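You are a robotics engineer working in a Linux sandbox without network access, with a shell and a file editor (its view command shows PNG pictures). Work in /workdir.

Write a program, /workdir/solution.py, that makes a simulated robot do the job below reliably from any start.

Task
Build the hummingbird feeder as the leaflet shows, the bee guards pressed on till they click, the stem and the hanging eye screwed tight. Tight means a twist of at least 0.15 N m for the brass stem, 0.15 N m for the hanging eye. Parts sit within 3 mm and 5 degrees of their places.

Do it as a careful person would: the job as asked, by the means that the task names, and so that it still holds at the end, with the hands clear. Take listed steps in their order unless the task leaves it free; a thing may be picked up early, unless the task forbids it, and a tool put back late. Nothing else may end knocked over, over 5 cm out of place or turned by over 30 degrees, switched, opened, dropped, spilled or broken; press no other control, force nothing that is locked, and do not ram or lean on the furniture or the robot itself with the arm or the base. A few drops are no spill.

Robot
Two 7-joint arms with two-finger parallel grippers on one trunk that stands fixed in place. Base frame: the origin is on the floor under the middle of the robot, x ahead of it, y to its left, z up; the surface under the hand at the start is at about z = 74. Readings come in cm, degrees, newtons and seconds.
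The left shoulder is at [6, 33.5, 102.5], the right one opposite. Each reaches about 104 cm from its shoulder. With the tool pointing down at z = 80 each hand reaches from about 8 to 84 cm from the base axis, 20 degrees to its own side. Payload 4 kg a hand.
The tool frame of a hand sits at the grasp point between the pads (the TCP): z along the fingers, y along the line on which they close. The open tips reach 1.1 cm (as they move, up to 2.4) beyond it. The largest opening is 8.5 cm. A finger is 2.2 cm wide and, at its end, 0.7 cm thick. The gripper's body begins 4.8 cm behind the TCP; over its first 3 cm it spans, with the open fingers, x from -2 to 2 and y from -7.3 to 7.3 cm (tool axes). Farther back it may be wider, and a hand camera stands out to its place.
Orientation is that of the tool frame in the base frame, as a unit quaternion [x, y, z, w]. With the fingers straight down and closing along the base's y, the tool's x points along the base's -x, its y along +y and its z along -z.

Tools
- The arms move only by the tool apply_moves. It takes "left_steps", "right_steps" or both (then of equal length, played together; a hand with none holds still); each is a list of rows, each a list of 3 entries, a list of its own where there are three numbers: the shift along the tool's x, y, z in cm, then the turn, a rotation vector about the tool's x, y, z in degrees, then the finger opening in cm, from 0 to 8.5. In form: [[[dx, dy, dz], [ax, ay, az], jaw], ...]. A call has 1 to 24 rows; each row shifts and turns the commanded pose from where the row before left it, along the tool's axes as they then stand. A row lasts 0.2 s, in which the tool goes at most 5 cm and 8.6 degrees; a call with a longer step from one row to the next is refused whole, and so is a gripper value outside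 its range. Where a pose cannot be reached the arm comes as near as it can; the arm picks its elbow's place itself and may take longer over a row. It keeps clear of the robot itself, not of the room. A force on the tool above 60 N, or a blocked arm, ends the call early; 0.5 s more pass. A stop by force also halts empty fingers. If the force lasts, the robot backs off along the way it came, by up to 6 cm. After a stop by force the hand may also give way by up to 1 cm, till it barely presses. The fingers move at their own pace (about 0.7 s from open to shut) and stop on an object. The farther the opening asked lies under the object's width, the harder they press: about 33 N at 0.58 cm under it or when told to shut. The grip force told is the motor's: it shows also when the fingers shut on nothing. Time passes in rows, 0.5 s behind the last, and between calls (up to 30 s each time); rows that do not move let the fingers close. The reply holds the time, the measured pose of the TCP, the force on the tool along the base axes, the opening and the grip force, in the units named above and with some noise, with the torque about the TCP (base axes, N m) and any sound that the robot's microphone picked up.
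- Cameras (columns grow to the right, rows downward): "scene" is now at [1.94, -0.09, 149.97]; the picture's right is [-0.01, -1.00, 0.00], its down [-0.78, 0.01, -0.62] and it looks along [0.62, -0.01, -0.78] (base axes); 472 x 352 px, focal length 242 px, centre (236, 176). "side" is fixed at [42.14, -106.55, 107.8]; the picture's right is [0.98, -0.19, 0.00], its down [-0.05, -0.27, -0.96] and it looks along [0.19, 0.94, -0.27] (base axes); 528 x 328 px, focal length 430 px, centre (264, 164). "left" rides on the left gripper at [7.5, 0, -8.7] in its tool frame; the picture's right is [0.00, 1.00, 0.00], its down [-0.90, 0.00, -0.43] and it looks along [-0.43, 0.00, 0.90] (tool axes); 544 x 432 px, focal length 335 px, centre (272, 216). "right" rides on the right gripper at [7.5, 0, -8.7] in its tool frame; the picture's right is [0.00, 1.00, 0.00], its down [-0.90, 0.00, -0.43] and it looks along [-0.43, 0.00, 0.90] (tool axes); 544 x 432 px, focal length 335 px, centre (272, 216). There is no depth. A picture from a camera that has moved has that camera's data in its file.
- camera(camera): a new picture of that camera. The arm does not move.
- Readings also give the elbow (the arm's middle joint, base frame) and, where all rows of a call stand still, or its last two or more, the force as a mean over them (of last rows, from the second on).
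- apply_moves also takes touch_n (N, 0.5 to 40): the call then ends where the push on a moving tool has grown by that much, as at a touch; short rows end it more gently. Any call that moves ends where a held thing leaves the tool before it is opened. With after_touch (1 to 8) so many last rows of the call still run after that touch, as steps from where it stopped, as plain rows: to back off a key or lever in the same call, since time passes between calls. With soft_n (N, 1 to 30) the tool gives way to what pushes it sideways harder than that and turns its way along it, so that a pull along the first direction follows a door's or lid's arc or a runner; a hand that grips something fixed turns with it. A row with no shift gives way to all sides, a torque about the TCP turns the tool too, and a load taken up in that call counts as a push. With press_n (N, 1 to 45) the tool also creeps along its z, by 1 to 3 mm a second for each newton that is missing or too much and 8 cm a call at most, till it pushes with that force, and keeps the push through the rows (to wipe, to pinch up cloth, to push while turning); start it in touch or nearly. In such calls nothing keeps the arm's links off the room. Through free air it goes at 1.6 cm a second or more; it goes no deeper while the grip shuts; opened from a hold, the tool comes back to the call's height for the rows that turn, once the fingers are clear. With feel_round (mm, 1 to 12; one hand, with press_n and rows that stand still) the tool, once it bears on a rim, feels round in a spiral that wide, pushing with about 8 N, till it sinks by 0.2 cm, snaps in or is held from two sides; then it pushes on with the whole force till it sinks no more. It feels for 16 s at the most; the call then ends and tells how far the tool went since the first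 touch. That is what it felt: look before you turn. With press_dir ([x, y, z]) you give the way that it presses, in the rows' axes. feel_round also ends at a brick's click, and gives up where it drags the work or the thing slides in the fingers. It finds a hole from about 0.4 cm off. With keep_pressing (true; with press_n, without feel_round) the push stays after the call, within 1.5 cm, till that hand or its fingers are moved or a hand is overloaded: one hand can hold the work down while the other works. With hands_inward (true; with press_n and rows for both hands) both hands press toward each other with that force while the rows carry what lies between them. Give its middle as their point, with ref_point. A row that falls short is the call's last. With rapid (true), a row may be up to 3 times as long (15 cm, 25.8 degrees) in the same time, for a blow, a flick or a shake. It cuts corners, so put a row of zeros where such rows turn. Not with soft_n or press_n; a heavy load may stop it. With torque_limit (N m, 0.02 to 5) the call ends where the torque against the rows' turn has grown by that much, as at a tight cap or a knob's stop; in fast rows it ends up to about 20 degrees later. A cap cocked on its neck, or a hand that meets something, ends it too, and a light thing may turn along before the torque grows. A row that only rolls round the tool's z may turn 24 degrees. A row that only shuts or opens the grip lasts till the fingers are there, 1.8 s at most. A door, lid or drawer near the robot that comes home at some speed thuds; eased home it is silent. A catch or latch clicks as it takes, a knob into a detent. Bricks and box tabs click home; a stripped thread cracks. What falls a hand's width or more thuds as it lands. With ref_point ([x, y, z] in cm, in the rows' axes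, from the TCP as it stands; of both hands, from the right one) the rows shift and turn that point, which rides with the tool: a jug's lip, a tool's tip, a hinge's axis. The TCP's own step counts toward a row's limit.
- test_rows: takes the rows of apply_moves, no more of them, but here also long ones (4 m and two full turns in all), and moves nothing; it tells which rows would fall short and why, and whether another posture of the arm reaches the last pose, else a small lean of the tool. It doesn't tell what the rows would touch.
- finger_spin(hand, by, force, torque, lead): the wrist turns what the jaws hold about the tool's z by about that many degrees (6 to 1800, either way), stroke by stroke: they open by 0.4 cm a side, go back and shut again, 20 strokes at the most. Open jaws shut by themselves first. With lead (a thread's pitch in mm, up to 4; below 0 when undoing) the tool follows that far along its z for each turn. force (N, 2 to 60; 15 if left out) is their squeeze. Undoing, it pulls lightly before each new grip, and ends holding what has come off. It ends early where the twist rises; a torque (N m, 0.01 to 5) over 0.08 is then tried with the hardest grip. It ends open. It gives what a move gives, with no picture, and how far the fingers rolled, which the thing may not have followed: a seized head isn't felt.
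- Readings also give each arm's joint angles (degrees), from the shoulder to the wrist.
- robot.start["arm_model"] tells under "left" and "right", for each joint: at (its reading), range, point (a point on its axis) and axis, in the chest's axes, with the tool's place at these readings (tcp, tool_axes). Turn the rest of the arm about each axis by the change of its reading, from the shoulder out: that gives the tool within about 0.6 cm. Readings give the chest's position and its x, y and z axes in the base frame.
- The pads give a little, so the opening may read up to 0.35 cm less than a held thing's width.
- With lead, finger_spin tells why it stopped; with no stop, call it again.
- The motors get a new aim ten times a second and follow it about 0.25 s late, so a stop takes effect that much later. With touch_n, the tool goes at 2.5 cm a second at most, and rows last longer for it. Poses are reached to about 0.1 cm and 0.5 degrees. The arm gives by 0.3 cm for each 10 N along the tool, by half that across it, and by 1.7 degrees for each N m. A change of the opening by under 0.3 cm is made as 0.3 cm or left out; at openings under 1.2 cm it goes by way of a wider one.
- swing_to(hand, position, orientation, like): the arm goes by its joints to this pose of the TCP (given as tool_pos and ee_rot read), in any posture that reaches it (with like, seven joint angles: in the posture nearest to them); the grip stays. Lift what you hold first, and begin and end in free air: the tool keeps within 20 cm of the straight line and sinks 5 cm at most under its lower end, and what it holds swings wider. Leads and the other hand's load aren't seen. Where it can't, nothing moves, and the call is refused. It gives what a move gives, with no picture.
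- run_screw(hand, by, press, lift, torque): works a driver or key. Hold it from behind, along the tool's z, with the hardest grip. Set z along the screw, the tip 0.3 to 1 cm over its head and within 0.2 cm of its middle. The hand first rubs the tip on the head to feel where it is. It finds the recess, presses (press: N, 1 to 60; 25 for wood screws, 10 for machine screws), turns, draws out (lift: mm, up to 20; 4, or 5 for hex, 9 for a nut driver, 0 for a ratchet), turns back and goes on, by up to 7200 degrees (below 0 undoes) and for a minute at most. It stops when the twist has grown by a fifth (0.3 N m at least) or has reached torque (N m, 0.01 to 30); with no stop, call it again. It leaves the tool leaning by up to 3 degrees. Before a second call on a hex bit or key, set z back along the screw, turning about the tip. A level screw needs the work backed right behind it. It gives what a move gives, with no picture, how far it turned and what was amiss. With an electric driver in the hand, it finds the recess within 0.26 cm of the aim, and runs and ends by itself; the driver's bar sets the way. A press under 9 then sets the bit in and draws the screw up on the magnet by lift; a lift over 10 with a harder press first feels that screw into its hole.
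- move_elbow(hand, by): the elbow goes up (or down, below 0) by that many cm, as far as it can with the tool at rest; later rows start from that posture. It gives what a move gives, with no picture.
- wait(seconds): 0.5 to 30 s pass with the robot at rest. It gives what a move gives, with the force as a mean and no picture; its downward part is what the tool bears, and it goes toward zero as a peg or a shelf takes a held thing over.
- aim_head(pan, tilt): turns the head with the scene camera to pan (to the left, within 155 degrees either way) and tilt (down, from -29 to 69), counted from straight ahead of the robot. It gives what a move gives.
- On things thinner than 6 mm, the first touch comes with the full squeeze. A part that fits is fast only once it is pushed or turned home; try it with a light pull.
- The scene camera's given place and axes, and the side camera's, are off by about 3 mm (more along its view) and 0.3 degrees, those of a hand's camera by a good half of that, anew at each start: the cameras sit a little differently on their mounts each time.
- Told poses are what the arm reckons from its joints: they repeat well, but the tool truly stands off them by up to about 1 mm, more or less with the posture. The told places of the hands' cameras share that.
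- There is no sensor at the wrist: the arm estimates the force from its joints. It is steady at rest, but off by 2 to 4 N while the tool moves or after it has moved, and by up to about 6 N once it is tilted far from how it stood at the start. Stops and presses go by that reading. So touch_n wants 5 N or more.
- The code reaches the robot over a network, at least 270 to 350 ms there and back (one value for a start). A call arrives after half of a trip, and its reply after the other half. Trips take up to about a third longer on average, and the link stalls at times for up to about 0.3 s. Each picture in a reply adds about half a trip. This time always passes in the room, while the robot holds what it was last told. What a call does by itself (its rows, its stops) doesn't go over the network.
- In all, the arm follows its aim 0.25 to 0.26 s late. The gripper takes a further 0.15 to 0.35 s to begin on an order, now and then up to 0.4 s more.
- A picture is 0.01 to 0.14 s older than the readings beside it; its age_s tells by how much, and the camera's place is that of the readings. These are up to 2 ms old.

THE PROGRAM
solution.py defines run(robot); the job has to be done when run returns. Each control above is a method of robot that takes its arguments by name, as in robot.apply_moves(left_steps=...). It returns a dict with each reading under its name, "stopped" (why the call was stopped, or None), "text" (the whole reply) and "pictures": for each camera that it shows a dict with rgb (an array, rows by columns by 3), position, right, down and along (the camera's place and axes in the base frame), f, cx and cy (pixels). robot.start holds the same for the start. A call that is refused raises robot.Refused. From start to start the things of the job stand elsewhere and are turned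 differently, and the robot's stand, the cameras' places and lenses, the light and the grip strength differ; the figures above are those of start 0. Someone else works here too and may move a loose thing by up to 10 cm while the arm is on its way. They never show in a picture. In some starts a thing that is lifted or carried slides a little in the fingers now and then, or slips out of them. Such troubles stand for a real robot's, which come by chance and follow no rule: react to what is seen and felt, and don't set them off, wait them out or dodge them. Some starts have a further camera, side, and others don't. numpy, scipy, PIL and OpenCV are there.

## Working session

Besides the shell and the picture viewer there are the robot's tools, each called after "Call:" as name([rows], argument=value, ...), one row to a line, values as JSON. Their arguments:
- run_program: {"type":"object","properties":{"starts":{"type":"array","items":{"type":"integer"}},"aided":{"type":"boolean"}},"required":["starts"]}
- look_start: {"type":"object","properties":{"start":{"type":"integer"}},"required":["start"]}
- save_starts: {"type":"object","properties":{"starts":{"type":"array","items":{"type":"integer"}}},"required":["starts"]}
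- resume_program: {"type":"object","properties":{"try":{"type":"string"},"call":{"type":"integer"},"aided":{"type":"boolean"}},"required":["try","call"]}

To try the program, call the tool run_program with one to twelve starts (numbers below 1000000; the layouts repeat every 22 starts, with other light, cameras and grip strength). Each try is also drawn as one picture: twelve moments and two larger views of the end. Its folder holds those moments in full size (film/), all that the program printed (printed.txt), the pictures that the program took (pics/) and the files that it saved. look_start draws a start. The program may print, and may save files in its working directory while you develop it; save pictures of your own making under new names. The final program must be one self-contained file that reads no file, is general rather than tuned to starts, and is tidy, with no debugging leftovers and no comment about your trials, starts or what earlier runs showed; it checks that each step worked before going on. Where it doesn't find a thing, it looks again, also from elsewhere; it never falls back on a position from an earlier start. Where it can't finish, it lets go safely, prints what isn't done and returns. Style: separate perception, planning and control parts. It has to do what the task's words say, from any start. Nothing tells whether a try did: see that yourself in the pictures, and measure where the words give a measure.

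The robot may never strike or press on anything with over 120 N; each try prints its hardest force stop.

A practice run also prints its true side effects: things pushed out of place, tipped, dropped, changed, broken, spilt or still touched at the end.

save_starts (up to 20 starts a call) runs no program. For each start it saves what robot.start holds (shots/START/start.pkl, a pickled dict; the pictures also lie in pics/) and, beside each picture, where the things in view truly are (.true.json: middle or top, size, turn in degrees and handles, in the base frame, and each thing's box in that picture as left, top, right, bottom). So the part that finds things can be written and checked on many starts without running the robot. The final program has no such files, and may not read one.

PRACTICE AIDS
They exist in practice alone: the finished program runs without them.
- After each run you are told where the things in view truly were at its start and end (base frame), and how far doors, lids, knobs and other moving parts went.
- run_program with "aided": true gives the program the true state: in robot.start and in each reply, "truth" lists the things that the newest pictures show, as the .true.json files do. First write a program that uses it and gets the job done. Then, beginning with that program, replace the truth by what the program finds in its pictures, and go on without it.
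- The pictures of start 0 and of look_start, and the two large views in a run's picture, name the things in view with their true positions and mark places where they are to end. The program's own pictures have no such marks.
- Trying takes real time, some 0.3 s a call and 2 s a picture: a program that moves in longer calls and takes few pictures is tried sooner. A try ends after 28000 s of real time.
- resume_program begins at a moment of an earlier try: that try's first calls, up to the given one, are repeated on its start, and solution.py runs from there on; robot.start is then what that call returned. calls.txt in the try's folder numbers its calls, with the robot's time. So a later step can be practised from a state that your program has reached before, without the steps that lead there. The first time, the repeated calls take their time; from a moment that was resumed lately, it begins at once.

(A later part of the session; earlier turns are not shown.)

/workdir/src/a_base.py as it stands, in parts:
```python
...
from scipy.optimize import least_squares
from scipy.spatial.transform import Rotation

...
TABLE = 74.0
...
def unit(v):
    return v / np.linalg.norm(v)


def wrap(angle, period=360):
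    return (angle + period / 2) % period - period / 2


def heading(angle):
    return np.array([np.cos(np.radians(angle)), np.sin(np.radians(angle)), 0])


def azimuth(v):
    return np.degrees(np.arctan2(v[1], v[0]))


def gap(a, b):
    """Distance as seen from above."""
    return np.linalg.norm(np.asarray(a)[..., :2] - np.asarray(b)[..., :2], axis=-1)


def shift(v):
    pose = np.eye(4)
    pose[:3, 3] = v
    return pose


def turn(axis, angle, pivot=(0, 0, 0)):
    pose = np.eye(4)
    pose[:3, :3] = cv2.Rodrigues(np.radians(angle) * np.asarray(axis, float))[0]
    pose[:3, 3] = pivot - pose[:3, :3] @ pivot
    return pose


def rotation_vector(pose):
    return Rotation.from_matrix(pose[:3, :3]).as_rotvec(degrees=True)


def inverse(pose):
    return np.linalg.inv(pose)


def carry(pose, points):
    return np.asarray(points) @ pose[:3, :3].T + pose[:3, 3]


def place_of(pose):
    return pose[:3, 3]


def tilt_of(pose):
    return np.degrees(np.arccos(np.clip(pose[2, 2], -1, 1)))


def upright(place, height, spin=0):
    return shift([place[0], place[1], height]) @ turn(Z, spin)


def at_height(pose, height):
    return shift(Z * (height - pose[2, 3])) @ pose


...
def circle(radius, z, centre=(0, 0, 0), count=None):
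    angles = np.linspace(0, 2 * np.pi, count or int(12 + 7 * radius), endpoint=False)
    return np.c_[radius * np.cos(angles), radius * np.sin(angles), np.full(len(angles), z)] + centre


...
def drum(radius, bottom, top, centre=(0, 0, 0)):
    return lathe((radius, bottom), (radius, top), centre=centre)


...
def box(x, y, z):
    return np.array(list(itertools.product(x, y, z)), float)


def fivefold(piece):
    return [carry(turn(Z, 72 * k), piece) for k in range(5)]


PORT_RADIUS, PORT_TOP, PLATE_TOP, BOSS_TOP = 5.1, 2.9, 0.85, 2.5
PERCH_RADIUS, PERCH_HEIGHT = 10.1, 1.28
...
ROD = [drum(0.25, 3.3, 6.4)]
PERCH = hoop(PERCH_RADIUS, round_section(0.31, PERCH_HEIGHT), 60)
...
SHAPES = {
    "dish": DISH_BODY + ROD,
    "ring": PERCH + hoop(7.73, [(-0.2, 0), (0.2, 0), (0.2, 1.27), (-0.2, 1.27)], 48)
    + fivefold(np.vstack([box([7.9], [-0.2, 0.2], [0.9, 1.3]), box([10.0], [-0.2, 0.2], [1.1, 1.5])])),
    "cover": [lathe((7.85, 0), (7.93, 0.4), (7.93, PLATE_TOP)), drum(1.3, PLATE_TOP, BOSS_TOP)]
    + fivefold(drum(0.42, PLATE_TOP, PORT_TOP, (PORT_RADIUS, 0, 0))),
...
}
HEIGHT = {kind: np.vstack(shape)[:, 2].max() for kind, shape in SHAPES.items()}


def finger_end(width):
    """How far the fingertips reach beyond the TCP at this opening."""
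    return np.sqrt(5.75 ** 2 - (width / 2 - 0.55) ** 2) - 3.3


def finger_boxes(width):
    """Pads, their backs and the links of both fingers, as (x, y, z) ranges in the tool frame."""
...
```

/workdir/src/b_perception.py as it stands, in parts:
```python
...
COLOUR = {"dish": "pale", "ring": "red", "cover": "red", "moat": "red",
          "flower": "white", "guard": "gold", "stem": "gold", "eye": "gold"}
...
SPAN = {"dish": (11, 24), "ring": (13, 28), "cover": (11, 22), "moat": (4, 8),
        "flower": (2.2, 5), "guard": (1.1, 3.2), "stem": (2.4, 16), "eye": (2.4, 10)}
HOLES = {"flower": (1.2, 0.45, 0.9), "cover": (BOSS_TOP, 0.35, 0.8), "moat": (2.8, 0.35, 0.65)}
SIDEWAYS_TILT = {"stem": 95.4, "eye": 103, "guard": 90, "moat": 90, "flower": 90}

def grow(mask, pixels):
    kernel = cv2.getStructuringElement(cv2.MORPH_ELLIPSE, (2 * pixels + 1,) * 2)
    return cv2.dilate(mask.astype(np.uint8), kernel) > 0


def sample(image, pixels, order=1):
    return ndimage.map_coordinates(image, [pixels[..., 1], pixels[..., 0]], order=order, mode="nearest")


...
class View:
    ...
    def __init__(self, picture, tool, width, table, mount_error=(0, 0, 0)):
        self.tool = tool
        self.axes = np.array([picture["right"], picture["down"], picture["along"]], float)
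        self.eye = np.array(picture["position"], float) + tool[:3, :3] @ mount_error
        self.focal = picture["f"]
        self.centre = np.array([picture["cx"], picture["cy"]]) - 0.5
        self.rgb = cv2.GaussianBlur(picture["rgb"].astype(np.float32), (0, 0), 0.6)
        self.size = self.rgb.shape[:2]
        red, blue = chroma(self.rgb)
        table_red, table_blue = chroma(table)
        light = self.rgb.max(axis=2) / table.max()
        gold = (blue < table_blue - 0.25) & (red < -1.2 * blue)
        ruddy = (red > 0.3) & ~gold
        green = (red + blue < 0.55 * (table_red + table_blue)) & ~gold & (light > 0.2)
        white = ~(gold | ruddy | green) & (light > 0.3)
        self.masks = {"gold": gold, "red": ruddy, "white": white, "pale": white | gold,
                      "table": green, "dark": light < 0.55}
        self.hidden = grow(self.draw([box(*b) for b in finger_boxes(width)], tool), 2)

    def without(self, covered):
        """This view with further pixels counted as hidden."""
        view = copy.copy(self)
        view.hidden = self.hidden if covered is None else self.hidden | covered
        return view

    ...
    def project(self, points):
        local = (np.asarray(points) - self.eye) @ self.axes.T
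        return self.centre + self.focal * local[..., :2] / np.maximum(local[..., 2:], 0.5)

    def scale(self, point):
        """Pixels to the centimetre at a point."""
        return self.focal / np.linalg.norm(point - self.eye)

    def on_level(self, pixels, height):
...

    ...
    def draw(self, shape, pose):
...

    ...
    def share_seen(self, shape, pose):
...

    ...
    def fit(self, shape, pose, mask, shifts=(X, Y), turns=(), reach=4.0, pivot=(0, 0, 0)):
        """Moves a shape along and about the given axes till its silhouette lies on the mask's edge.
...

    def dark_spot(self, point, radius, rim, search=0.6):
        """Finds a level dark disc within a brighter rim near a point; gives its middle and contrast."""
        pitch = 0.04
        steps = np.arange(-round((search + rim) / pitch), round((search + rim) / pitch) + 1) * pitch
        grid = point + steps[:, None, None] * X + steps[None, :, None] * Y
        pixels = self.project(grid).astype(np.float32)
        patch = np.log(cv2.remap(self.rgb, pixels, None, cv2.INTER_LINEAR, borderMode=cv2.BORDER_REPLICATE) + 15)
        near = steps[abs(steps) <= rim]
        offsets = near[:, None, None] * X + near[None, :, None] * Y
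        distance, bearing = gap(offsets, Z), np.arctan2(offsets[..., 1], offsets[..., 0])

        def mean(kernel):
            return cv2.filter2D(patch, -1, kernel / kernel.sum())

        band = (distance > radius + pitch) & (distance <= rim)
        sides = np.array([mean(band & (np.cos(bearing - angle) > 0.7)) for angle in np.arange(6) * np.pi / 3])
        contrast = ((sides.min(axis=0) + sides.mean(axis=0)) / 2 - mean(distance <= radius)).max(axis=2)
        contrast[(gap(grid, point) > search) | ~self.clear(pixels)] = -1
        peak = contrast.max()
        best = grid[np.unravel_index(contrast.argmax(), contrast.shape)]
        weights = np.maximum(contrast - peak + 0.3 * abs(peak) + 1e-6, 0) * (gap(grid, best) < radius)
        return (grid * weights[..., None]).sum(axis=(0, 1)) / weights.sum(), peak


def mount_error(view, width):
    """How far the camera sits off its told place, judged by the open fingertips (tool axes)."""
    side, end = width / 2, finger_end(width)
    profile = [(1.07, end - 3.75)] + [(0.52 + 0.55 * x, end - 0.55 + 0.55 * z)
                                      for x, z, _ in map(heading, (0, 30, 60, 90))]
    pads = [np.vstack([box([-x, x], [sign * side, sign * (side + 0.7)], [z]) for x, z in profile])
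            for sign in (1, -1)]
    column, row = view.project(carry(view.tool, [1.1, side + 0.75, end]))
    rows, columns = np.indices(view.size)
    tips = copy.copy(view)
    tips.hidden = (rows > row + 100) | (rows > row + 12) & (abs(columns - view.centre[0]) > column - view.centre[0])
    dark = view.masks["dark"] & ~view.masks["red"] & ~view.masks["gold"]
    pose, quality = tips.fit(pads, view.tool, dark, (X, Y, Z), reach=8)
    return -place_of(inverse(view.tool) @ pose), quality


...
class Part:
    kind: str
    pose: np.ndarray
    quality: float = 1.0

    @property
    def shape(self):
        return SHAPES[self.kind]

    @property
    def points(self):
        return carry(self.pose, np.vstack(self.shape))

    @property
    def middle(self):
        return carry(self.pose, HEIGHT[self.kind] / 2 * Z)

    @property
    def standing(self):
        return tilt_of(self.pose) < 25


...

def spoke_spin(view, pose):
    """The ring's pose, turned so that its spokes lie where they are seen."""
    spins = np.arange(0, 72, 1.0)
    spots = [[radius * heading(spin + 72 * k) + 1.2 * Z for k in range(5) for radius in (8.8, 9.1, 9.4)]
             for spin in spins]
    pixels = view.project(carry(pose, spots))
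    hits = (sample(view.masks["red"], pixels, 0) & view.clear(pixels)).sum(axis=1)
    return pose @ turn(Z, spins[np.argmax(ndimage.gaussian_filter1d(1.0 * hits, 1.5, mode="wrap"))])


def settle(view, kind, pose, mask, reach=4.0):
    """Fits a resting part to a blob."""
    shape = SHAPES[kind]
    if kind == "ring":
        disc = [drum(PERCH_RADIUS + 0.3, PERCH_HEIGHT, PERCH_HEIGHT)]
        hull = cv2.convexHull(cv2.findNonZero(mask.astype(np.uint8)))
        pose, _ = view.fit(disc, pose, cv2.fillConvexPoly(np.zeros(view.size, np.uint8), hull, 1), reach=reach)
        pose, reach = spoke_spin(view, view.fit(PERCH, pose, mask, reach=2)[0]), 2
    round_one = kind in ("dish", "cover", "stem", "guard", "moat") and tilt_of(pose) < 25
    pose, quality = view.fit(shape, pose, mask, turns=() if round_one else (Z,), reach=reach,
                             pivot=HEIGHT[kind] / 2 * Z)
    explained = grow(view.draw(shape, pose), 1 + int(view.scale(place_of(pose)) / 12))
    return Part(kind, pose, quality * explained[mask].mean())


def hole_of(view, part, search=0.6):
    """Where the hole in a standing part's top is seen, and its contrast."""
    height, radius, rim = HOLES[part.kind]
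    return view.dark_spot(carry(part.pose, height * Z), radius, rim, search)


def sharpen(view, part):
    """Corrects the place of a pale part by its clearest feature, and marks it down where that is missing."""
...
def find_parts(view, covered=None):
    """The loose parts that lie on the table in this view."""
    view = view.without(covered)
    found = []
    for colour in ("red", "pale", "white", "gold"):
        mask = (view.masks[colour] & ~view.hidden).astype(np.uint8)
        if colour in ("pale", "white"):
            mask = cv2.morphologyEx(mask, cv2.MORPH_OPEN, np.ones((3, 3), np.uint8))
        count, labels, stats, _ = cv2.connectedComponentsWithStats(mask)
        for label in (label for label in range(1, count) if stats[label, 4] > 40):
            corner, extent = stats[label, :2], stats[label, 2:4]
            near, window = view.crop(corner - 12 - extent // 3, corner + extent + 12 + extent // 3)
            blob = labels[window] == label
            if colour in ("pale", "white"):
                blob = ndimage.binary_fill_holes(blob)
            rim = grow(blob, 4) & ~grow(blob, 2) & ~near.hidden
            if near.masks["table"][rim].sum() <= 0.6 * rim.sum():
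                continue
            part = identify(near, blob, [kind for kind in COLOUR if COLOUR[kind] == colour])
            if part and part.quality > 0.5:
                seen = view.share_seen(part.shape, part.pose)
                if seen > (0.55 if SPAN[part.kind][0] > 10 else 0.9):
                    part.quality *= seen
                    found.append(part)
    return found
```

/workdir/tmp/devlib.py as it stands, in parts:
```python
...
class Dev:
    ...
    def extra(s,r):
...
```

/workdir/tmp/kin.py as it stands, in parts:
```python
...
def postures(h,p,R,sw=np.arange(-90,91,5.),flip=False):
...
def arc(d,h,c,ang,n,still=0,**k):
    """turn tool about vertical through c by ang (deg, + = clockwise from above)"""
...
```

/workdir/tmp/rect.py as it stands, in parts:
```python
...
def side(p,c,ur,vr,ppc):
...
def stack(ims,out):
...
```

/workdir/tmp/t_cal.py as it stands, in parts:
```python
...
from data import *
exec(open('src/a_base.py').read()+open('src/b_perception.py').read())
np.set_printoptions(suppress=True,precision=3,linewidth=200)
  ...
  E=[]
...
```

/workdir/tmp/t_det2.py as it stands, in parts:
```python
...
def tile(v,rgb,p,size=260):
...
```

View /workdir/tmp/m.png

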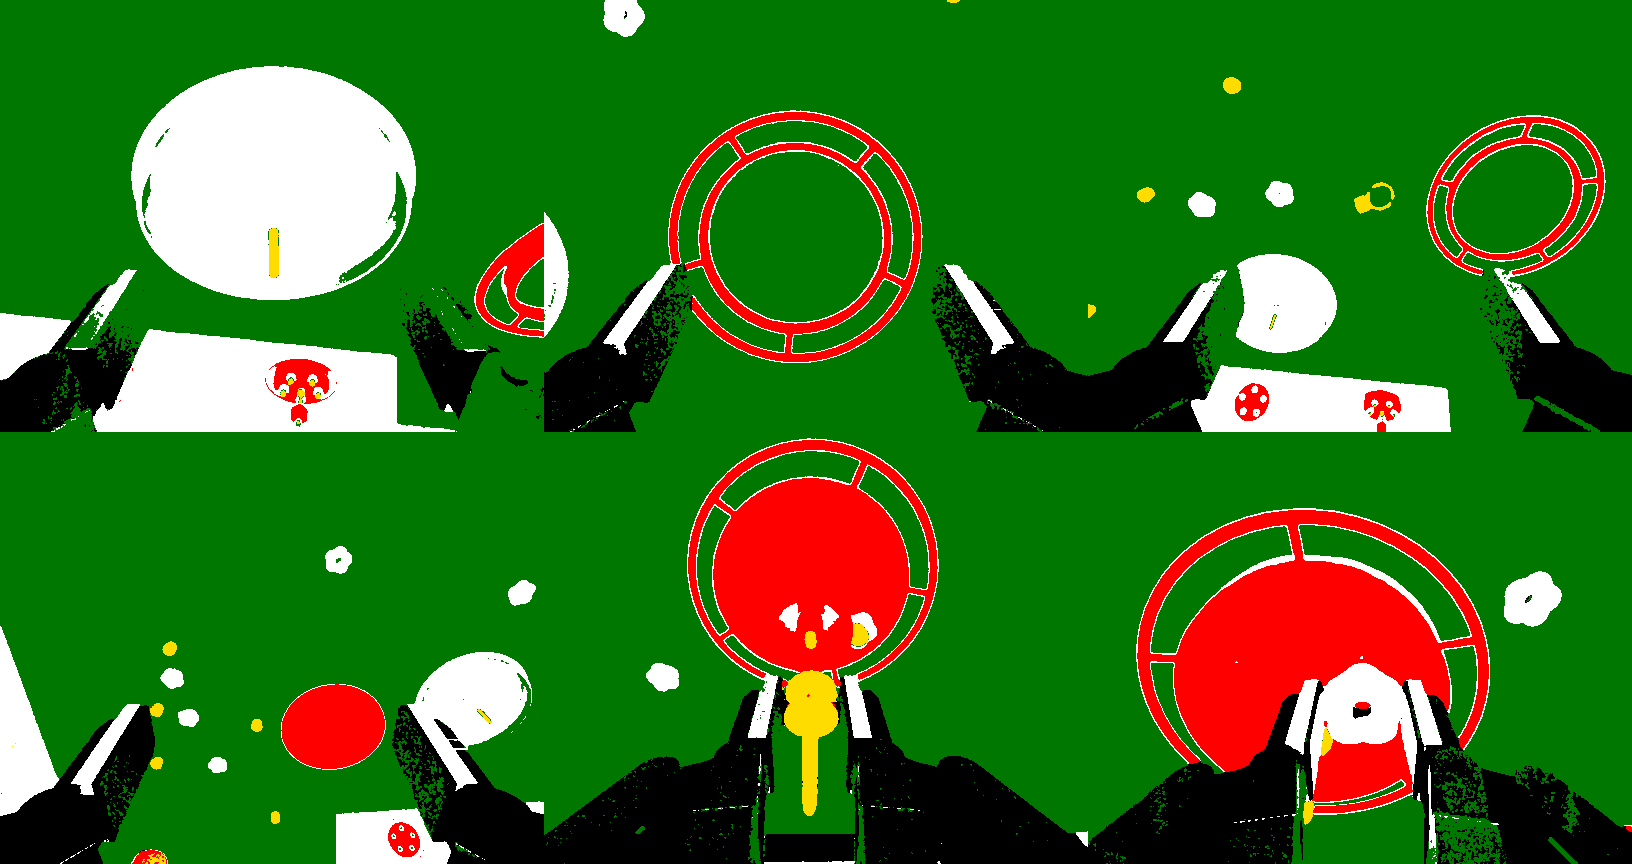

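```bash
cd /workdir; python3 - <<'E'
s=open('src/b_perception.py').read()
s=s.replace("table_blue - 0.25","table_blue - 0.18")
# spot contrast split from the spot search
i=s.index("    def dark_spot("); j=s.index("def mount_error")
s=s[:i]+'''    def level_patch(self, image, point, reach, pitch):
        """A level square about a point: its grid, the image's values there, and which of them count."""
        steps = np.arange(-round(reach / pitch), round(reach / pitch) + 1) * pitch
        grid = point + steps[:, None, None] * X + steps[None, :, None] * Y
        pixels = self.project(grid).astype(np.float32)
        values = cv2.remap(image.astype(np.float32), pixels, None, cv2.INTER_LINEAR, borderMode=cv2.BORDER_REPLICATE)
        return grid, values, self.clear(pixels)

    def spot_contrast(self, point, radius, rim, reach):
        """How much darker than its rim a level disc is, for every place about a point."""
        pitch = 0.04
        grid, colours, clear = self.level_patch(self.rgb, point, reach + rim, pitch)
        near = np.arange(-round(rim / pitch), round(rim / pitch) + 1) * pitch
        distance, bearing = np.hypot(near[:, None], near), np.arctan2(near[:, None], near)

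        def mean(kernel):
            return cv2.filter2D(np.log(colours + 15), -1, kernel / kernel.sum())

        band = (distance > radius + pitch) & (distance <= rim)
        sides = np.array([mean(band & (np.cos(bearing - angle) > 0.7)) for angle in np.arange(6) * np.pi / 3])
        contrast = ((sides.min(axis=0) + sides.mean(axis=0)) / 2 - mean(distance <= radius)).max(axis=2)
        return grid, np.where(clear & (gap(grid, point) <= reach), contrast, -1)

    def dark_spot(self, point, radius, rim, reach):
        """The middle of the darkest level disc near a point, and its contrast."""
        grid, contrast = self.spot_contrast(point, radius, rim, reach)
        peak = contrast.max()
        best = grid[np.unravel_index(contrast.argmax(), contrast.shape)]
        weights = np.maximum(contrast - peak + 0.3 * abs(peak) + 1e-6, 0) * (gap(grid, best) < radius)
        return (grid * weights[..., None]).sum(axis=(0, 1)) / weights.sum(), peak

    def share(self, colour, points):
        """The share of these points that shows a colour; None where most of them are hidden."""
        pixels = self.project(points)
        clear = self.clear(pixels)
        return sample(self.masks[colour], pixels[clear], 0).mean() if clear.mean() > 0.5 else None


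'''+s[j:]
i=s.index("def spoke_spin"); j=s.index("    round_one = kind")
s=s[:i]+'''def find_ring(view, guess, reach=14):
    """The perch ring within some reach of a guessed pose, at that height and turned as its spokes are."""
    pitch = 0.15
    grid, red, clear = view.level_patch(view.masks["red"], carry(guess, PERCH_HEIGHT * Z), reach + 12, pitch)
    near = np.arange(-76, 77) * pitch
    off = np.hypot(near[:, None], near) - PERCH_RADIUS
    kernel = (abs(off) < 0.3) - 0.6 * (abs(abs(off) - 0.8) < 0.3)
    votes = cv2.filter2D(red * clear, -1, kernel.astype(np.float32)) * (gap(grid, place_of(guess)) < reach)
    pose = upright(grid[np.unravel_index(votes.argmax(), votes.shape)], guess[2, 3], azimuth(guess[:3, 0]))
    pose, quality = view.fit(PERCH, pose, view.masks["red"], reach=2)
    spins = np.arange(-36, 36, 1.0)
    spokes = [[radius * heading(spin + 72 * k) + 1.2 * Z for k in range(5) for radius in (8.9, 9.15, 9.4)]
              for spin in spins]
    pixels = view.project(carry(pose, spokes))
    clear = view.clear(pixels)
    score = (clear * (sample(view.masks["red"], pixels, 0) - 0.4)).sum(axis=1)
    spin = spins[np.argmax(ndimage.gaussian_filter1d(score, 1.5, mode="wrap"))] if score.max() > 1 else 0
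    return Part("ring", pose @ turn(Z, spin), quality * (view.share_seen(PERCH, pose) > 0.15))


def settle(view, kind, pose, mask, reach=4.0):
    """Fits a resting part to a blob."""
    shape = SHAPES[kind]
    if kind == "ring":
        pose, reach = find_ring(view, pose, 6).pose, 2
'''+s[j:]
s=s.replace("def hole_of(view, part, search=0.6):","def hole_of(view, part, reach=0.6):").replace("radius, rim, search)\n\n\ndef sharpen","radius, rim, reach)\n\n\ndef sharpen")
s=s.replace('''        count, labels, stats, _ = cv2.connectedComponentsWithStats(mask)
        for label in (label for label in range(1, count) if stats[label, 4] > 40):''','''        count, labels, stats, middles = cv2.connectedComponentsWithStats(grow(mask, 1).astype(np.uint8))
        labels *= mask
        steep = gap(view.on_level(middles, TABLE), view.eye) < 1.7 * (view.eye[2] - TABLE)
        for label in (label for label in range(1, count) if stats[label, 4] > 70 and steep[label]):''')
s+='''

def measure_held(view, part, turns=()):
    """The pose of a part between the fingers, free to have shifted on the level; None if it isn't made out."""
    if part.kind in HOLES and part.standing:
        hole, contrast = hole_of(view, part, 0.9)
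        if contrast > 0.12:
            return shift(hole - carry(part.pose, HOLES[part.kind][0] * Z)) @ part.pose
        return None
    shape = ROD if part.kind == "dish" else part.shape
    mask = view.masks["gold" if part.kind == "dish" else COLOUR[part.kind]]
    pose, quality = view.fit(shape, part.pose, mask, turns=turns, reach=6, pivot=HEIGHT[part.kind] / 2 * Z)
    return pose if quality > 0.4 else None


class Feeder:
    """What has been built so far: where it stands and how it is turned (port 0 lies on its x)."""

    def __init__(self, place):
        self.pose = upright(place, TABLE)
        self.fitted = {"dish": np.eye(4)}
        self.ports = [0] * 5

    @property
    def place(self):
        return place_of(self.pose)

    def seat(self, kind, port=None):
        offset = 0 * X if port is None else PORT_RADIUS * heading(72 * port)
        return self.pose @ shift(offset + SEAT[kind] * Z)

    def part(self, kind):
        return Part(kind, self.pose @ self.fitted[kind])

    def add(self, kind, pose=None):
        self.fitted[kind] = inverse(self.pose) @ (self.seat(kind) if pose is None else pose)

    def parts(self):
        return [self.part(kind) for kind in self.fitted] + [
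            Part(kind, self.seat(kind, port)) for port, count in enumerate(self.ports) for kind in ON_PORT[:count]]

    def silhouette(self, view):
        shapes = [carry(part.pose, piece) for part in self.parts() if part.kind != "ring" for piece in part.shape]
        if "ring" in self.fitted:
            shapes.append(carry(self.pose, drum(PERCH_RADIUS + 0.3, 2.5, 3.1)))
        return grow(view.draw(shapes, np.eye(4)), 4)

    def correct(self, pose):
        """Takes a better pose of the dish and the cover, with the ring left where it was seen."""
        if "ring" in self.fitted:
            self.fitted["ring"] = inverse(pose) @ self.part("ring").pose
        self.pose = pose

    def follow(self, view):
        """Finds the feeder again: by the perch ring once that is on, and then by the brass on its axis."""
        if "ring" in self.fitted:
            ring = find_ring(view, self.part("ring").pose)
            if ring.quality < 0.45:
                return False
            self.pose = ring.pose @ inverse(self.fitted["ring"])
            self.centre_on_brass(view, 0.35)
            return True
        if self.centre_on_brass(view, 1.0):
            return True
        for dish in (part for part in find_parts(view) if part.kind == "dish"):
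            self.pose = upright(place_of(dish.pose), TABLE)
            return self.centre_on_brass(view, 1.5)
        return False

    def brass(self):
        """The shape of the thread that stands out on top, in the feeder's frame."""
        top = max(self.fitted, key=lambda kind: self.fitted[kind][2, 3])
        if top in ("stem", "eye"):
            return [carry(self.fitted[top], piece) for piece in SHAPES[top][:4 if top == "stem" else 1]]
        if top == "moat":
            return [drum(0.25, SEAT["eye"], ENTRY["eye"])]
        return [drum(0.25, SEAT["stem"], ENTRY["stem"])] if top == "cover" else ROD

    def centre_on_brass(self, view, limit):
        if "eye" in self.fitted or view.share_seen(self.brass(), self.pose) < 0.95:
            return False
        pose, quality = view.fit(self.brass(), self.pose, view.masks["gold"], reach=6)
        if quality < 0.55 or gap(place_of(pose), self.place) > limit:
            return False
        self.correct(pose)
        return True

    def find_ports(self, view):
        """Turns the feeder's frame to the dots on the cover's ports; tells whether they were seen."""
        top = self.place + (SEAT["cover"] + PORT_TOP) * Z
        grid, contrast = view.spot_contrast(top, *PORT_DOT, PORT_RADIUS + 0.4)
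        spins = np.arange(0, 72, 0.5)
        spots = np.array([[PORT_RADIUS * heading(spin + 72 * k) for k in range(5)] for spin in spins])
        cells = (top + spots - grid[0, 0]) / (grid[1, 1] - grid[0, 0] + Z)
        wide = ndimage.gaussian_filter(ndimage.maximum_filter(contrast.clip(0), 7), 2)
        score = np.sort(sample(wide, cells[..., 1::-1]), axis=1)[:, 1:].mean(axis=1)
        self.correct(upright(self.place, TABLE, spins[score.argmax()]))
        return score.max() > 0.1

    def port_place(self, view, port):
        """Where a port's dot is seen, or else where it should be."""
        top = self.seat("cover", port)[:3, 3] + PORT_TOP * Z
        dot, contrast = view.dark_spot(top, *PORT_DOT, 0.4)
        return dot if contrast > 0.12 else top

    def port_shows(self, view, port):
        """How many parts a port is seen to bear; None where it is hidden."""
        tall = [carry(part.pose, piece) for part in self.parts() if part.kind in ("stem", "moat", "eye")
                for piece in part.shape]
        view = view.without(grow(view.draw(tall, np.eye(4)), 2) if tall else None)
        gold = view.share("gold", carry(self.seat("guard", port), circle(0.6, 1.3)))
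        white = view.share("white", carry(self.seat("flower", port), circle(1.2, 1.2)))
        if gold is None or white is None:
            return None
        return 2 if gold > 0.7 else int(white > 0.6)


class Scene:
    """What is known of the table top: the loose parts, the feeder, and the other things on it."""

    CELLS = np.stack(np.meshgrid(np.arange(15.0, 116), np.arange(-85.0, 86), [TABLE], indexing="ij"), -1)[:, :, 0]

    def __init__(self):
        self.loose = []
        self.feeder = None
        self.viewed = np.zeros(self.CELLS.shape[:2], bool)
        self.bare = self.viewed.copy()
        self.room = np.zeros(self.CELLS.shape[:2])
        self.foreign = np.zeros((0, 3))

    def known(self, kind):
        return [part for part in self.loose if part.kind == kind]

    def note(self, view):
        """Brings the loose parts up to date with a view, and gives those seen in it."""
        if self.feeder:
            view = view.without(self.feeder.silhouette(view))
        self.loose = [part for part in self.loose if (view.share("table", part.points) or 0) < 0.9]
        seen = find_parts(view)
        for part in seen:
            part.detail = part.quality * view.scale(part.middle)
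            same = [old for old in self.loose if gap(old.middle, part.middle) < (6 if old.kind == part.kind in BIG else 1.5)]
            if not any(old.detail > part.detail and gap(old.middle, part.middle) < 1 for old in same):
                self.loose = [old for old in self.loose if old not in same] + [part]
        return seen

    def chart(self, view):
        pixels = view.project(self.CELLS)
        clear = view.clear(pixels)
        self.viewed |= clear
        self.bare |= clear & sample(view.masks["table"], pixels, 0)

    def finish_chart(self):
        """Works out the free table top; what stands on it and is no part counts as tall."""
        top = self.bare.copy()
        for part in self.loose:
            top |= gap(self.CELLS, part.middle) < RADIUS[part.kind] + 2
        labels, _ = ndimage.label(ndimage.binary_opening(top))
        top = ndimage.binary_fill_holes(labels == np.bincount(labels[labels > 0]).argmax())
        hull = cv2.convexHull(cv2.findNonZero(top.astype(np.uint8)))
        within = cv2.fillConvexPoly(np.zeros(top.shape, np.uint8), hull, 1) > 0
        foreign = ndimage.binary_opening(within & self.viewed & ~top, np.ones((3, 3)))
        edge = self.CELLS[foreign & ~ndimage.binary_erosion(foreign)]
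        self.foreign = (edge + np.arange(1, 34, 2)[:, None, None] * Z).reshape(-1, 3)
        self.room = ndimage.distance_transform_edt(np.pad(top, 1))[1:-1, 1:-1]

    def obstacles(self, but=()):
        """Points of everything on the table, but for the given loose parts and kinds of fitted parts."""
        parts = [part for part in self.loose if part not in but]
        parts += [part for part in (self.feeder.parts() if self.feeder else []) if part.kind not in but]
        return np.vstack([self.foreign] + [part.points for part in parts])
'''
s=s.replace('''    quality: float = 1.0
''','''    quality: float = 1.0
    detail: float = 0.0
''').replace("return carry(self.pose, np.vstack(self.shape))","return carry(self.pose, CLOUD[self.kind])")
s=s.replace('''SIDEWAYS_TILT =''','''PORT_DOT = (0.15, 0.33)
SIDEWAYS_TILT =''',1).replace("(0.55 if SPAN[part.kind][0] > 10 else 0.9)","(0.55 if part.kind in BIG else 0.9)")
open('src/b_perception.py','w').write(s)

s=open('src/a_base.py').read()
s=s.replace('''def fivefold(piece):''','''def cloud(shape, pitch=0.6):
    """Points spread through a shape, its corners first."""
    points = list(shape)
    for piece in shape:
        ends = piece[::max(1, len(piece) // 40)]
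        for share in np.linspace(0, 0.5, int(np.ptp(piece, axis=0).max() / pitch / 2) + 2)[1:]:
            points.append((ends[:, None] * share + ends * (1 - share)).reshape(-1, 3))
    points = np.vstack(points)
    return points[np.unique(np.round(points / pitch), axis=0, return_index=True)[1]]


def fivefold(piece):''')
s=s.replace('''for kind, shape in SHAPES.items()}
''','''for kind, shape in SHAPES.items()}
CLOUD = {kind: cloud(shape, 0.8 if kind in BIG else 0.35) for kind, shape in SHAPES.items()}
RADIUS = {kind: max(gap(points, Z).max(), HEIGHT[kind] / 2) for kind, points in CLOUD.items()}

# Heights of a part's foot above the table: where it meets what it goes on, and where it ends.
ENTRY = {"ring": 3.3, "cover": 6.4, "stem": 6.4, "flower": 5.8, "guard": 5.8, "moat": 14.75, "eye": 14.75}
SEAT = {"ring": 1.5, "cover": 2.9, "stem": 5.37, "flower": 3.77, "guard": 5.0, "moat": 11.05, "eye": 13.8}
THREAD_TRAVEL = {"stem": 0.5, "eye": 0.42}
''')
s=s.replace('''PORT_RADIUS, PORT_TOP''','''BIG, ON_PORT = ("dish", "ring", "cover"), ("flower", "guard")
PORT_RADIUS, PORT_TOP''',1)
s+='''

def gripper_boxes(width):
    """The fingers, then the body, the block on its back, the camera and the camera's mount."""
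    return finger_boxes(width) + [
        ((-3.0, 3.0), (-4.2, 4.2), (-10.0, -8.0)), ((-4.2, 4.2), (-4.2, 4.2), (-31.0, -10.0)),
        ((-5.4, -2.7), (-1.3, 1.3), (-12.0, -8.4)), ((6.7, 9.7), (-1.5, 1.5), (-11.5, -8.3)),
        ((2.0, 8.2), (-2.5, 2.5), (-17.5, -11.0))]
'''
open('src/a_base.py','w').write(s)
E
cat > src/c_planning.py <<'E'


# ======================================================================================
# Planning
# ======================================================================================

SIDE = {"left": 1, "right": -1}
PARK_JOINTS = np.array([-42.0, 36.0, -38.0, 100.0, 26.0, 58.0, 75.0])
JOINT_MARGIN = 12
BEST_SITE = np.array([52.0, 0.0, TABLE])


@dataclass(frozen=True)
class Handle:
    """How a part is taken: where along its axis, the opening, its width there, and how low the tips go."""
    along: float
    opening: float
    width: float
    floor: float = 0.2


STANDING_HANDLE = {
    "dish": Handle(2.4, 3.4, 1.6, 1.6), "ring": Handle(PERCH_HEIGHT, 2.0, 0.8, 0.55),
    "cover": Handle(1.7, 4.2, 2.5, 1.1), "stem": Handle(7.0, 2.6, 0.5, 6.15),
    "flower": Handle(0.7, 4.8, 3.0, 0.25), "guard": Handle(0.9, 3.2, 1.6, 0.4),
    "moat": Handle(1.8, 6.4, 4.8, 1.0), "eye": Handle(3.35, 3.0, 0.45, 1.95)}
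LYING_HANDLE = {
    "stem": Handle(3.1, 2.8, 0.8), "eye": Handle(0.9, 3.7, 2.2), "guard": Handle(0.8, 3.0, 1.6, 0.15),
    "moat": Handle(1.4, 6.4, 4.8), "flower": Handle(0.6, 4.8, 3.0)}


@dataclass
class Grasp:
    """A way to take a part, and what it is good for: to fit it, to raise it onto its foot, or to bring it nearer."""
    hand: str
    pose: np.ndarray
    handle: Handle
    purpose: str
    cost: float


def tool_pose(yaw, lean=0, roll=0):
    """Fingers down, the camera behind them as seen along yaw; a lean swings the tips that way."""
    return turn(Z, yaw) @ turn(Y, -lean) @ turn(X, roll) @ turn(Y, 180)


def split(poses):
    """Each tool pose's lean from straight down, as a rotation vector, and its yaw."""
    axis = np.cross(-Z, poses[:, :3, 2])
    size = np.linalg.norm(axis, axis=1, keepdims=True)
    lean = axis / np.maximum(size, 1e-9) * np.arctan2(size, -poses[:, 2, 2:3])
    ahead = Rotation.from_rotvec(-lean).apply(-poses[:, :3, 0])
    return lean, np.degrees(np.arctan2(ahead[:, 1], ahead[:, 0]))


def blend(starts, goals, shares, long_way=False):
    """Poses on the way from starts to goals, indexed by share and then by pair."""
    (lean0, yaw0), (lean1, yaw1) = split(starts), split(goals)
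    swing = wrap(yaw1 - yaw0)
    swing = swing - np.where(long_way, np.copysign(360, swing), 0)
    shares = np.asarray(shares)[:, None, None]
    leans = Rotation.from_rotvec((lean0 + shares * (lean1 - lean0)).reshape(-1, 3))
    yaws = Rotation.from_rotvec(np.radians(yaw0[:, None] + shares * swing[:, None]).reshape(-1, 1) * Z)
    poses = np.tile(np.eye(4), (len(shares), len(starts), 1, 1))
    poses[..., :3, :3] = ((leans * yaws).as_matrix() * [-1, 1, -1]).reshape(len(shares), -1, 3, 3)
    poses[..., :3, 3] = starts[:, :3, 3] + shares * (goals[:, :3, 3] - starts[:, :3, 3])
    return poses


def path(start, goal, stride, angle, long_way=False, eased=False):
    """Poses from a start (left out) to a goal, no farther apart than a stride and an angle."""
    rough = blend(start[None], goal[None], np.linspace(0, 1, 13), long_way)[:, 0]
    turned = 12 * max(np.linalg.norm(rotation_vector(inverse(a) @ b)) for a, b in zip(rough, rough[1:]))
    need = max(np.linalg.norm(place_of(goal) - place_of(start)) / stride, turned / angle)
    count = max(1, int(np.ceil(need)))
    speeds = np.r_[0.25, 0.6, np.ones(count - 1), 0.6, 0.25] if eased and need > 1 else np.ones(count)
    return blend(start[None], goal[None], np.cumsum(speeds) / speeds.sum(), long_way)[:, 0]


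class Chain:
    """The joints of one arm; foretells the postures that it takes as its tool is led along."""

    def __init__(self, model, chest):
        self.rest, self.limits = np.array(model["at"]), np.array(model["range"])
        self.points = carry(chest, model["point"])
        self.axes = np.array([unit(chest[:3, :3] @ axis) for axis in model["axis"]])
        tool = shift(model["tcp"])
        tool[:3, :3] = Rotation.from_matrix(np.transpose(model["tool_axes"])).as_matrix()
        self.tool = chest @ tool
        self.shoulder = self.points[1]

    def forward(self, joints):
        """Tool poses and Jacobians (metres and radians) for a batch of postures."""
        frames = np.tile(np.eye(4), (len(joints), 1, 1))
        axes, points = [], []
        for axis, point, angles in zip(self.axes, self.points, np.radians(joints - self.rest).T):
            axes.append(frames[:, :3, :3] @ axis)
            points.append(frames[:, :3, :3] @ point + frames[:, :3, 3])
            step = np.tile(np.eye(4), (len(joints), 1, 1))
            step[:, :3, :3] = Rotation.from_rotvec(angles[:, None] * axis).as_matrix()
            step[:, :3, 3] = point - step[:, :3, :3] @ point
            frames = frames @ step
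        frames = frames @ self.tool
        levers = (frames[:, :3, 3] - np.array(points)) / 100
        return frames, np.concatenate([np.cross(axes, levers), axes], axis=2).transpose(1, 2, 0)

    def follow(self, joints, route):
        """Leads postures along their routes; gives the last postures and the least room left to a joint's end."""
        margin = np.full(len(joints), 90.0)
        for goals in (*route, route[-1], route[-1]):
            poses, jacobians = self.forward(joints)
            twist = Rotation.from_matrix(goals[:, :3, :3] @ poses[:, :3, :3].transpose(0, 2, 1)).as_rotvec()
            error = np.c_[(goals[:, :3, 3] - poses[:, :3, 3]) / 100, twist]
            square = jacobians @ jacobians.transpose(0, 2, 1) + 1e-5 * np.eye(6)
            step = (jacobians.transpose(0, 2, 1) @ np.linalg.solve(square, error[..., None]))[..., 0]
            joints = joints + np.degrees(step).clip(-45, 45)
            room = np.minimum(joints - self.limits[:, 0], self.limits[:, 1] - joints).min(axis=1)
            margin = np.minimum.reduce([margin, room, abs(joints[:, 5])])
        return joints, np.where(np.linalg.norm(error, axis=1) < 0.004, margin, -90)

    def reach(self, joints, starts, goals, either_way=True):
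        """Like follow, from starts to goals; also tells where the tool has to yaw the long way round."""
        count = len(goals)
        joints, starts = np.broadcast_to(joints, (count, 7)), np.array(np.broadcast_to(starts, (count, 4, 4)))
        ends, margin = self.follow(joints, blend(starts, goals, np.arange(1, 13) / 12))
        long_way = np.zeros(count, bool)
        again = np.flatnonzero((margin < 2) & (abs(ends[:, 6]) > 170) & either_way)
        if len(again):
            other, room = self.follow(joints[again], blend(starts[again], goals[again], np.arange(1, 21) / 20, True))
            better = room > margin[again]
            again = again[better]
            ends[again], margin[again], long_way[again] = other[better], room[better], True
        return ends, margin, long_way


def strain(arm, *stages):
    """The cost of leading an arm through stages of poses, one pose each for every candidate.

    The first stage is reached either way round, the later ones the short way.  The cost is infinite
    where a joint would come too near its end.
    """
    joints, starts, cost = arm.joints, arm.pose, 0
    for number, goals in enumerate(map(np.array, stages)):
        ends, margin, _ = arm.chain.reach(joints, starts, goals, number == 0)
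        room = np.minimum(ends - arm.chain.limits[:, 0], arm.chain.limits[:, 1] - ends).min(axis=1)
        cost = cost + np.where((margin < 3) | (room < JOINT_MARGIN), np.inf,
                               abs(ends - joints).sum(axis=1) / 100 + np.maximum(28 - room, 0) / 10)
        joints, starts = ends, goals
    return cost


def clearance(pose, boxes, points):
    """The least distance from these boxes, given in the tool frame, to the points."""
    local = carry(inverse(pose), points[gap(points, place_of(pose)) < 32])
    boxes = np.array(boxes)
    local = local[np.all((local > boxes[..., 0].min(axis=0) - 3) & (local < boxes[..., 1].max(axis=0) + 3), axis=1)]
    outside = np.maximum(np.maximum(boxes[..., 0] - local[:, None], local[:, None] - boxes[..., 1]), 0)
    return np.sqrt((outside ** 2).sum(axis=2).min(initial=9))


def lowest(pose, boxes):
    """How high above the table the lowest corner of these boxes is."""
    return pose[2, 3] + (np.array(boxes) * pose[2, :3, None]).min(axis=2).sum(axis=1).min() - TABLE


def gripper_points(arm):
    return carry(arm.pose, cloud([box(*b) for b in gripper_boxes(arm.width)], 1.5))


def cheapest(costs, extra):
    """The index with the least sum of its cost and a costly, non-negative extra; None if all are infinite."""
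    best, least = None, np.inf
    for index in np.argsort(costs):
        if costs[index] >= least:
            break
        total = costs[index] + extra(index)
        if total < least:
            best, least = index, total
    return best, least


def crowding(distance, need=0.5):
    return np.inf if distance < need else 2 * max(0, need + 0.8 - distance)


def grip_pose(orientation, point, handle, centred=False):
    """The tool pose that has a point between the pads, with the fingertips as low as the handle allows."""
    toward_low_corner = 0 if centred else np.clip(-orientation[2, 0], -0.6, 0.6)
    pose = shift(point) @ orientation @ shift(-toward_low_corner * X)
    spare = min(lowest(pose, finger_boxes(width)[:2]) for width in (handle.width, handle.opening)) - handle.floor
    depth = max(spare / pose[2, 2], finger_end(handle.width) - 1.6)
    return pose @ shift(-depth * Z) if depth < finger_end(handle.width) - 0.15 else None


def ways_to_take(part):
    """All (pose, handle, purpose, cost) by which a part might be taken."""
    kind, ways = part.kind, []
    handle = (STANDING_HANDLE if part.standing else LYING_HANDLE)[kind]
    point = carry(part.pose, handle.along * Z)
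    if kind == "ring":
        for angle in azimuth(part.pose[:3, 0]) + np.add.outer(np.arange(5) * 72, (24, 36, 48)).ravel():
            tube = point + (PERCH_RADIUS + 0.05) * heading(angle)
            ways += [(grip_pose(tool_pose(angle + side), tube, handle), "fit", 0) for side in (90, -90)]
    elif part.standing:
        yaws = azimuth(part.pose[:3, 1]) + np.array([0, 180]) if kind == "eye" else np.arange(0, 360, 15)
        for yaw, lean in itertools.product(yaws, (0, 8, -8, 15, -15, 24, -24, 32, -32, 40, -40)):
            direct = abs(lean) <= (0 if kind in THREAD_TRAVEL else 24 if kind in BIG else 15)
            ways.append((grip_pose(tool_pose(yaw, lean), point, handle), "fit" if direct else "bring",
                         abs(lean) / 5 + 12 * (not direct)))
    else:
        foot = azimuth(-part.pose[:3, 2])
        lean = 40 if kind == "stem" else 45
        ways.append((grip_pose(tool_pose(foot, lean), point, handle, kind != "guard"), "raise", 0))
        for flip, skew, lean, roll in itertools.product((0, 180), (0, 15, -15, 30, -30),
                                                        (0, 15, -15, 28, -28, 40, -40), (0, 12, -12)):
            ways.append((grip_pose(tool_pose(foot + flip + skew, lean, roll), point, handle), "bring",
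                         12 + abs(lean) / 10 + abs(skew) / 6 + abs(roll) / 3))
    return [(pose, handle, purpose, cost) for pose, purpose, cost in ways if pose is not None]


def lookout(part, pose):
    """Where the tool waits, turned as for the grasp, to have a last look at a part."""
    aside = (part.middle - place_of(pose)) * [0.7, 0.7, 0] * (part.kind == "ring")
    return shift(aside + (12 if part.kind in BIG else 7) * Z) @ pose


def plan_grasp(arms, part, scene, purposes=("fit", "raise", "bring")):
    """The best way for any of these arms to take a part; None if there is none."""
    ways = [way for way in ways_to_take(part) if way[2] in purposes]
    obstacles = scene.obstacles(but=[part])
    options = []
    for arm in arms if ways else ():
        across = max(0, -SIDE[arm.hand] * part.middle[1])
        costs = strain(arm, [lookout(part, way[0]) for way in ways], [way[0] for way in ways])
        costs += [way[3] + across / 5 + (np.inf if across > 25 else 0) for way in ways]

        def cramped(index):
            pose, handle = ways[index][:2]
            boxes = gripper_boxes(handle.opening)
            if lowest(pose, boxes[4:]) < 0.8 or clearance(pose, boxes[8:], part.points) < 0.4:
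                return np.inf
            return crowding(min(clearance(shift(up * Z) @ pose, boxes, obstacles) for up in (0, 3, 6)), 0.35)

        index, cost = cheapest(costs, cramped)
        if index is not None:
            options.append(Grasp(arm.hand, *ways[index][:3], cost))
    return min(options, key=lambda grasp: grasp.cost, default=None)


def free_radius(scene, places, but=()):
    """How far each place is from the nearest thing on the table."""
    return cKDTree(scene.obstacles(but)[:, :2]).query(places[..., :2])[0]


def plan_site(scene, dish):
    """Where to build the feeder, and the loose parts that are in the way there."""
    near = (gap(scene.CELLS, BEST_SITE) < 14) & (scene.room > 15)
    places = np.vstack([scene.CELLS[near], at_height(dish.pose, TABLE)[None, :3, 3]])
    costs = (gap(places, BEST_SITE) / 6) ** 2 + 1.5 * (np.arange(len(places)) < len(places) - 1)
    others = [part for part in scene.loose if part is not dish]
    spare = np.array([cKDTree(part.points[:, :2]).query(places[:, :2])[0] - (8.8 if part.kind == "ring" else 12.3)
                      for part in others])
    for part, room in zip(others, spare):
        costs += np.where(room < 0, 40 if part.kind in BIG else 4, 0.3 * np.maximum(2 - room, 0))
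    best = costs.argmin()
    return places[best], [part for part, room in zip(others, spare) if room[best] < 0]


def plan_put_down(arm, scene, attitude, keep_off, place=None):
    """The tool pose that rests the held part on a free place, tipped as in the given pose."""
    load = arm.load
    obstacles = scene.obstacles()
    if place is None:
        cells = scene.CELLS[::2, ::2][scene.room[::2, ::2] > RADIUS[load.kind] + 6]
        spare = np.minimum(free_radius(scene, cells), gap(cells, keep_off) - 13) - RADIUS[load.kind]
        ranges = gap(cells, arm.chain.shoulder)
        worth = (gap(cells, place_of(arm.pose)) / 12 + gap(cells, keep_off) / 15 + np.maximum(abs(ranges - 52) - 8, 0) / 2
                 + np.maximum(7 - spare, 0) / 1.5 + np.maximum(8 - SIDE[arm.hand] * cells[:, 1], 0) / 5)
        order = [index for index in np.argsort(worth) if spare[index] > 2][:60:4]
        places = list(zip(cells[order], worth[order]))
    else:
        places = [(place, 0)]
    level = shift(-carry(attitude, HEIGHT[load.kind] / 2 * Z)) @ attitude
    level = shift((TABLE - carry(level, np.vstack(SHAPES[load.kind]))[:, 2].min()) * Z) @ level
    boxes = gripper_boxes(load.release)
    poses, costs = [], []
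    for (spot, worth), spin in itertools.product(places, range(0, 360, 20)):
        rest = shift(spot * [1, 1, 0]) @ turn(Z, spin) @ level
        pose = rest @ inverse(load.pose)
        pose = shift(max(0, 0.1 - lowest(pose, gripper_boxes(arm.width)[:2]), 0.6 - lowest(pose, boxes[4:])) * Z) @ pose
        sideways = azimuth(spot - arm.chain.shoulder) + 90 * SIDE[arm.hand]
        poses.append(pose)
        costs.append(worth + (tilt_of(rest) > 25) * abs(wrap(azimuth(-rest[:3, 2]) - sideways)) / 12)
    if not poses:
        return None
    costs = costs + strain(arm, [shift(7 * Z) @ pose for pose in poses], poses)
    index, _ = cheapest(costs, lambda i: crowding(clearance(poses[i], boxes, obstacles), 0.8))
    return None if index is None else poses[index]


def plan_seating(arm, scene, ports):
    """The tool pose that has the held part on its seat, and the port chosen (None on the feeder's axis)."""
    load, feeder = arm.load, scene.feeder
    options = [(feeder.seat(load.kind, port) @ turn(Z, spin) @ inverse(load.pose), port)
               for port in ports for spin in range(0, 360, 8)]
    stages = [[shift(8 * Z) @ pose for pose, _ in options], [pose for pose, _ in options]]
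    if load.kind in THREAD_TRAVEL:
        stages += [[turn(Z, angle, feeder.place) @ pose for pose, _ in options] for angle in (-95, -190)]
    costs = strain(arm, *stages) + [gap(place_of(pose), place_of(arm.pose)) / 6 for pose, _ in options]
    obstacles = scene.obstacles(but=["cover", "dish"] + ["stem", "moat"] * (load.kind in ("moat", "eye"))
                                + ["flower"] * (load.kind == "guard"))
    boxes = gripper_boxes(load.release)
    index, _ = cheapest(costs, lambda i: crowding(
        min(clearance(shift(up * Z) @ options[i][0], boxes, obstacles) for up in (0, 3, 6)), 0.3))
    return None if index is None else options[index]


def plan_hover(arm, scene, seated, mark, share):
    """A pose near the seat from which the camera sees a share of the marked points past the held part."""
    load = arm.load
    entry = shift((ENTRY[load.kind] - SEAT[load.kind]) * Z) @ seated
    back, aside = unit(seated[:3, 0] * [-1, -1, 0]), seated[:3, 1]
    obstacles = scene.obstacles()
    offsets = sorted(itertools.product((1.5, 2.5, 3.5, 4.5, 6, 8, 11), (0, 1.5, 3, 5), (0, 3, -3, 6, -6)),
                     key=lambda offset: offset[0] + 0.4 * offset[1] + 0.4 * abs(offset[2]))
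    for up, backward, sideways in offsets:
        pose = shift(up * Z + backward * back + sideways * aside) @ entry
        pixels = load.view.project(carry(load.view.tool @ inverse(pose), mark))
        if load.view.clear(pixels).mean() >= share and (backward == sideways == 0 or min(
                clearance(step, arm.boxes, obstacles) for step in path(shift(up * Z) @ entry, pose, 1, 10)) > 1):
            return pose
    return shift(8 * Z) @ entry


def plan_travel(arm, goal, boxes, obstacles):
    """Corners of the lowest way to a goal that goes up, across and down, and whether it yaws the long way."""
    start = arm.pose
    need = np.clip(clearance(goal, boxes, obstacles) - 0.1, 0.7, 1.5)
    for height in np.arange(min(start[2, 3], goal[2, 3]), TABLE + 36, 1.5):
        first, second = (at_height(pose, max(height, pose[2, 3])) for pose in (start, goal))
        if min(lowest(first, boxes), lowest(second, boxes)) < 1.2 or clearance(first, boxes, obstacles) < need:
            continue
        _, margin, long_way = arm.chain.reach(arm.joints, first, second[None])
        if margin[0] > 1 and all(lowest(pose, boxes) > 1.2 and clearance(pose, boxes, obstacles) > need
                                 for pose in path(first, second, 1.5, 8, long_way[0])):
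            return first, second, long_way[0]
    return None


def plan_hold(arm, feeder):
    """The pose in which the shut fingertips bear on the cover, between two ports on the arm's own side."""
    angles = azimuth(feeder.pose[:3, 0]) + 36 + 72 * np.arange(5)
    corner = shift([-1.1, 0, -finger_end(0)])
    poses = [shift(feeder.place + 5.5 * heading(angle) + (SEAT["cover"] + PLATE_TOP) * Z)
             @ tool_pose(angle + 180, 35) @ corner for angle in angles]
    costs = strain(arm, [pose @ shift(-12 * Z) for pose in poses], poses) + abs(wrap(angles - 90 * SIDE[arm.hand])) / 10
    return poses[costs.argmin()] if np.isfinite(costs.min()) else None


def plan_nut_grip(arm, feeder, obstacles, swing):
    """A leaning pose on the stem's nut, with the stem passing beside the palm, that can swing clockwise."""
    nut = feeder.place + (SEAT["stem"] + 0.85) * Z
    poses = [shift(nut) @ tool_pose(yaw, lean) @ shift([0.1 * -np.sign(lean), 0, -1.9])
             for yaw in range(0, 360, 10) for lean in (25, -25)]
    arcs = [[turn(Z, -swing * share, nut) @ pose for pose in poses] for share in (0, 0.5, 1)]
    costs = strain(arm, [shift(12 * Z) @ pose for pose in poses], *arcs)
    boxes = gripper_boxes(3.8)
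    index, _ = cheapest(costs, lambda i: crowding(min(
        clearance(shift(up * Z) @ arc[i], boxes, obstacles) for arc in arcs for up in (0, 5, 10)), 1.0))
    return None if index is None else poses[index]
E
sed -i 's/^from scipy.spatial.transform import Rotation/from scipy.spatial import cKDTree\nfrom scipy.spatial.transform import Rotation/' src/a_base.py
python3 tmp/t_det.py; grep -h -i -m3 "test_rows" -A3 runs/0*/printed.txt | head -20
```

```text
s3l MISSED guard [72.4, -18.7, 74.8] [ 20.472 291.583]
s10r MISSED guard [91.6, -25.2, 74.8] [269.742 381.082]
s13r MISSED guard [48.7, -19.3, 74.8] [532.43  127.385]
s13r MISSED guard [89.5, -35.1, 74.8] [365.269 361.285]
s14r MISSED guard [89.4, -23.3, 74.8] [238.855 393.395]
s16r MISSED guard [88.4, -17.6, 74.8] [274.535 383.365]
time 0.5310880988836288
ring 21 med [ 0.045 -0.014 -0.005 18.192  0.736] std [0.136 0.099 0.    0.867 0.074] minq 0.6008404554515671
dish 27 med [0.065 0.014 0.    0.    0.691] std [0.14  0.108 0.    0.    0.192] minq 0.3178646409576152
flower 129 med [ 0.038 -0.015  0.     0.013  0.941] std [0.11  0.11  0.    6.744 0.094] minq 0.6820542701432165
eye 12 med [ 0.028 -0.01  -0.021 -0.323  0.84 ] std [0.206 0.116 0.    1.156 0.019] minq 0.7989762798614501
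cover 30 med [ 0.046 -0.033  0.05   0.     0.803] std [0.111 0.139 0.    0.    0.14 ] minq 0.5189691375784192
guard 118 med [ 0.116 -0.007 -0.015  0.     0.889] std [0.103 0.137 0.    0.    0.03 ] minq 0.7807005308923267
stem 14 med [ 0.038  0.032 -0.     0.005  0.856] std [ 0.138  0.139  0.    28.47   0.023] minq 0.7852842002578271
moat 9 med [ 0.063 -0.041  0.     0.     0.911] std [0.187 0.146 0.    0.    0.042] minq 0.7937278222477563
```

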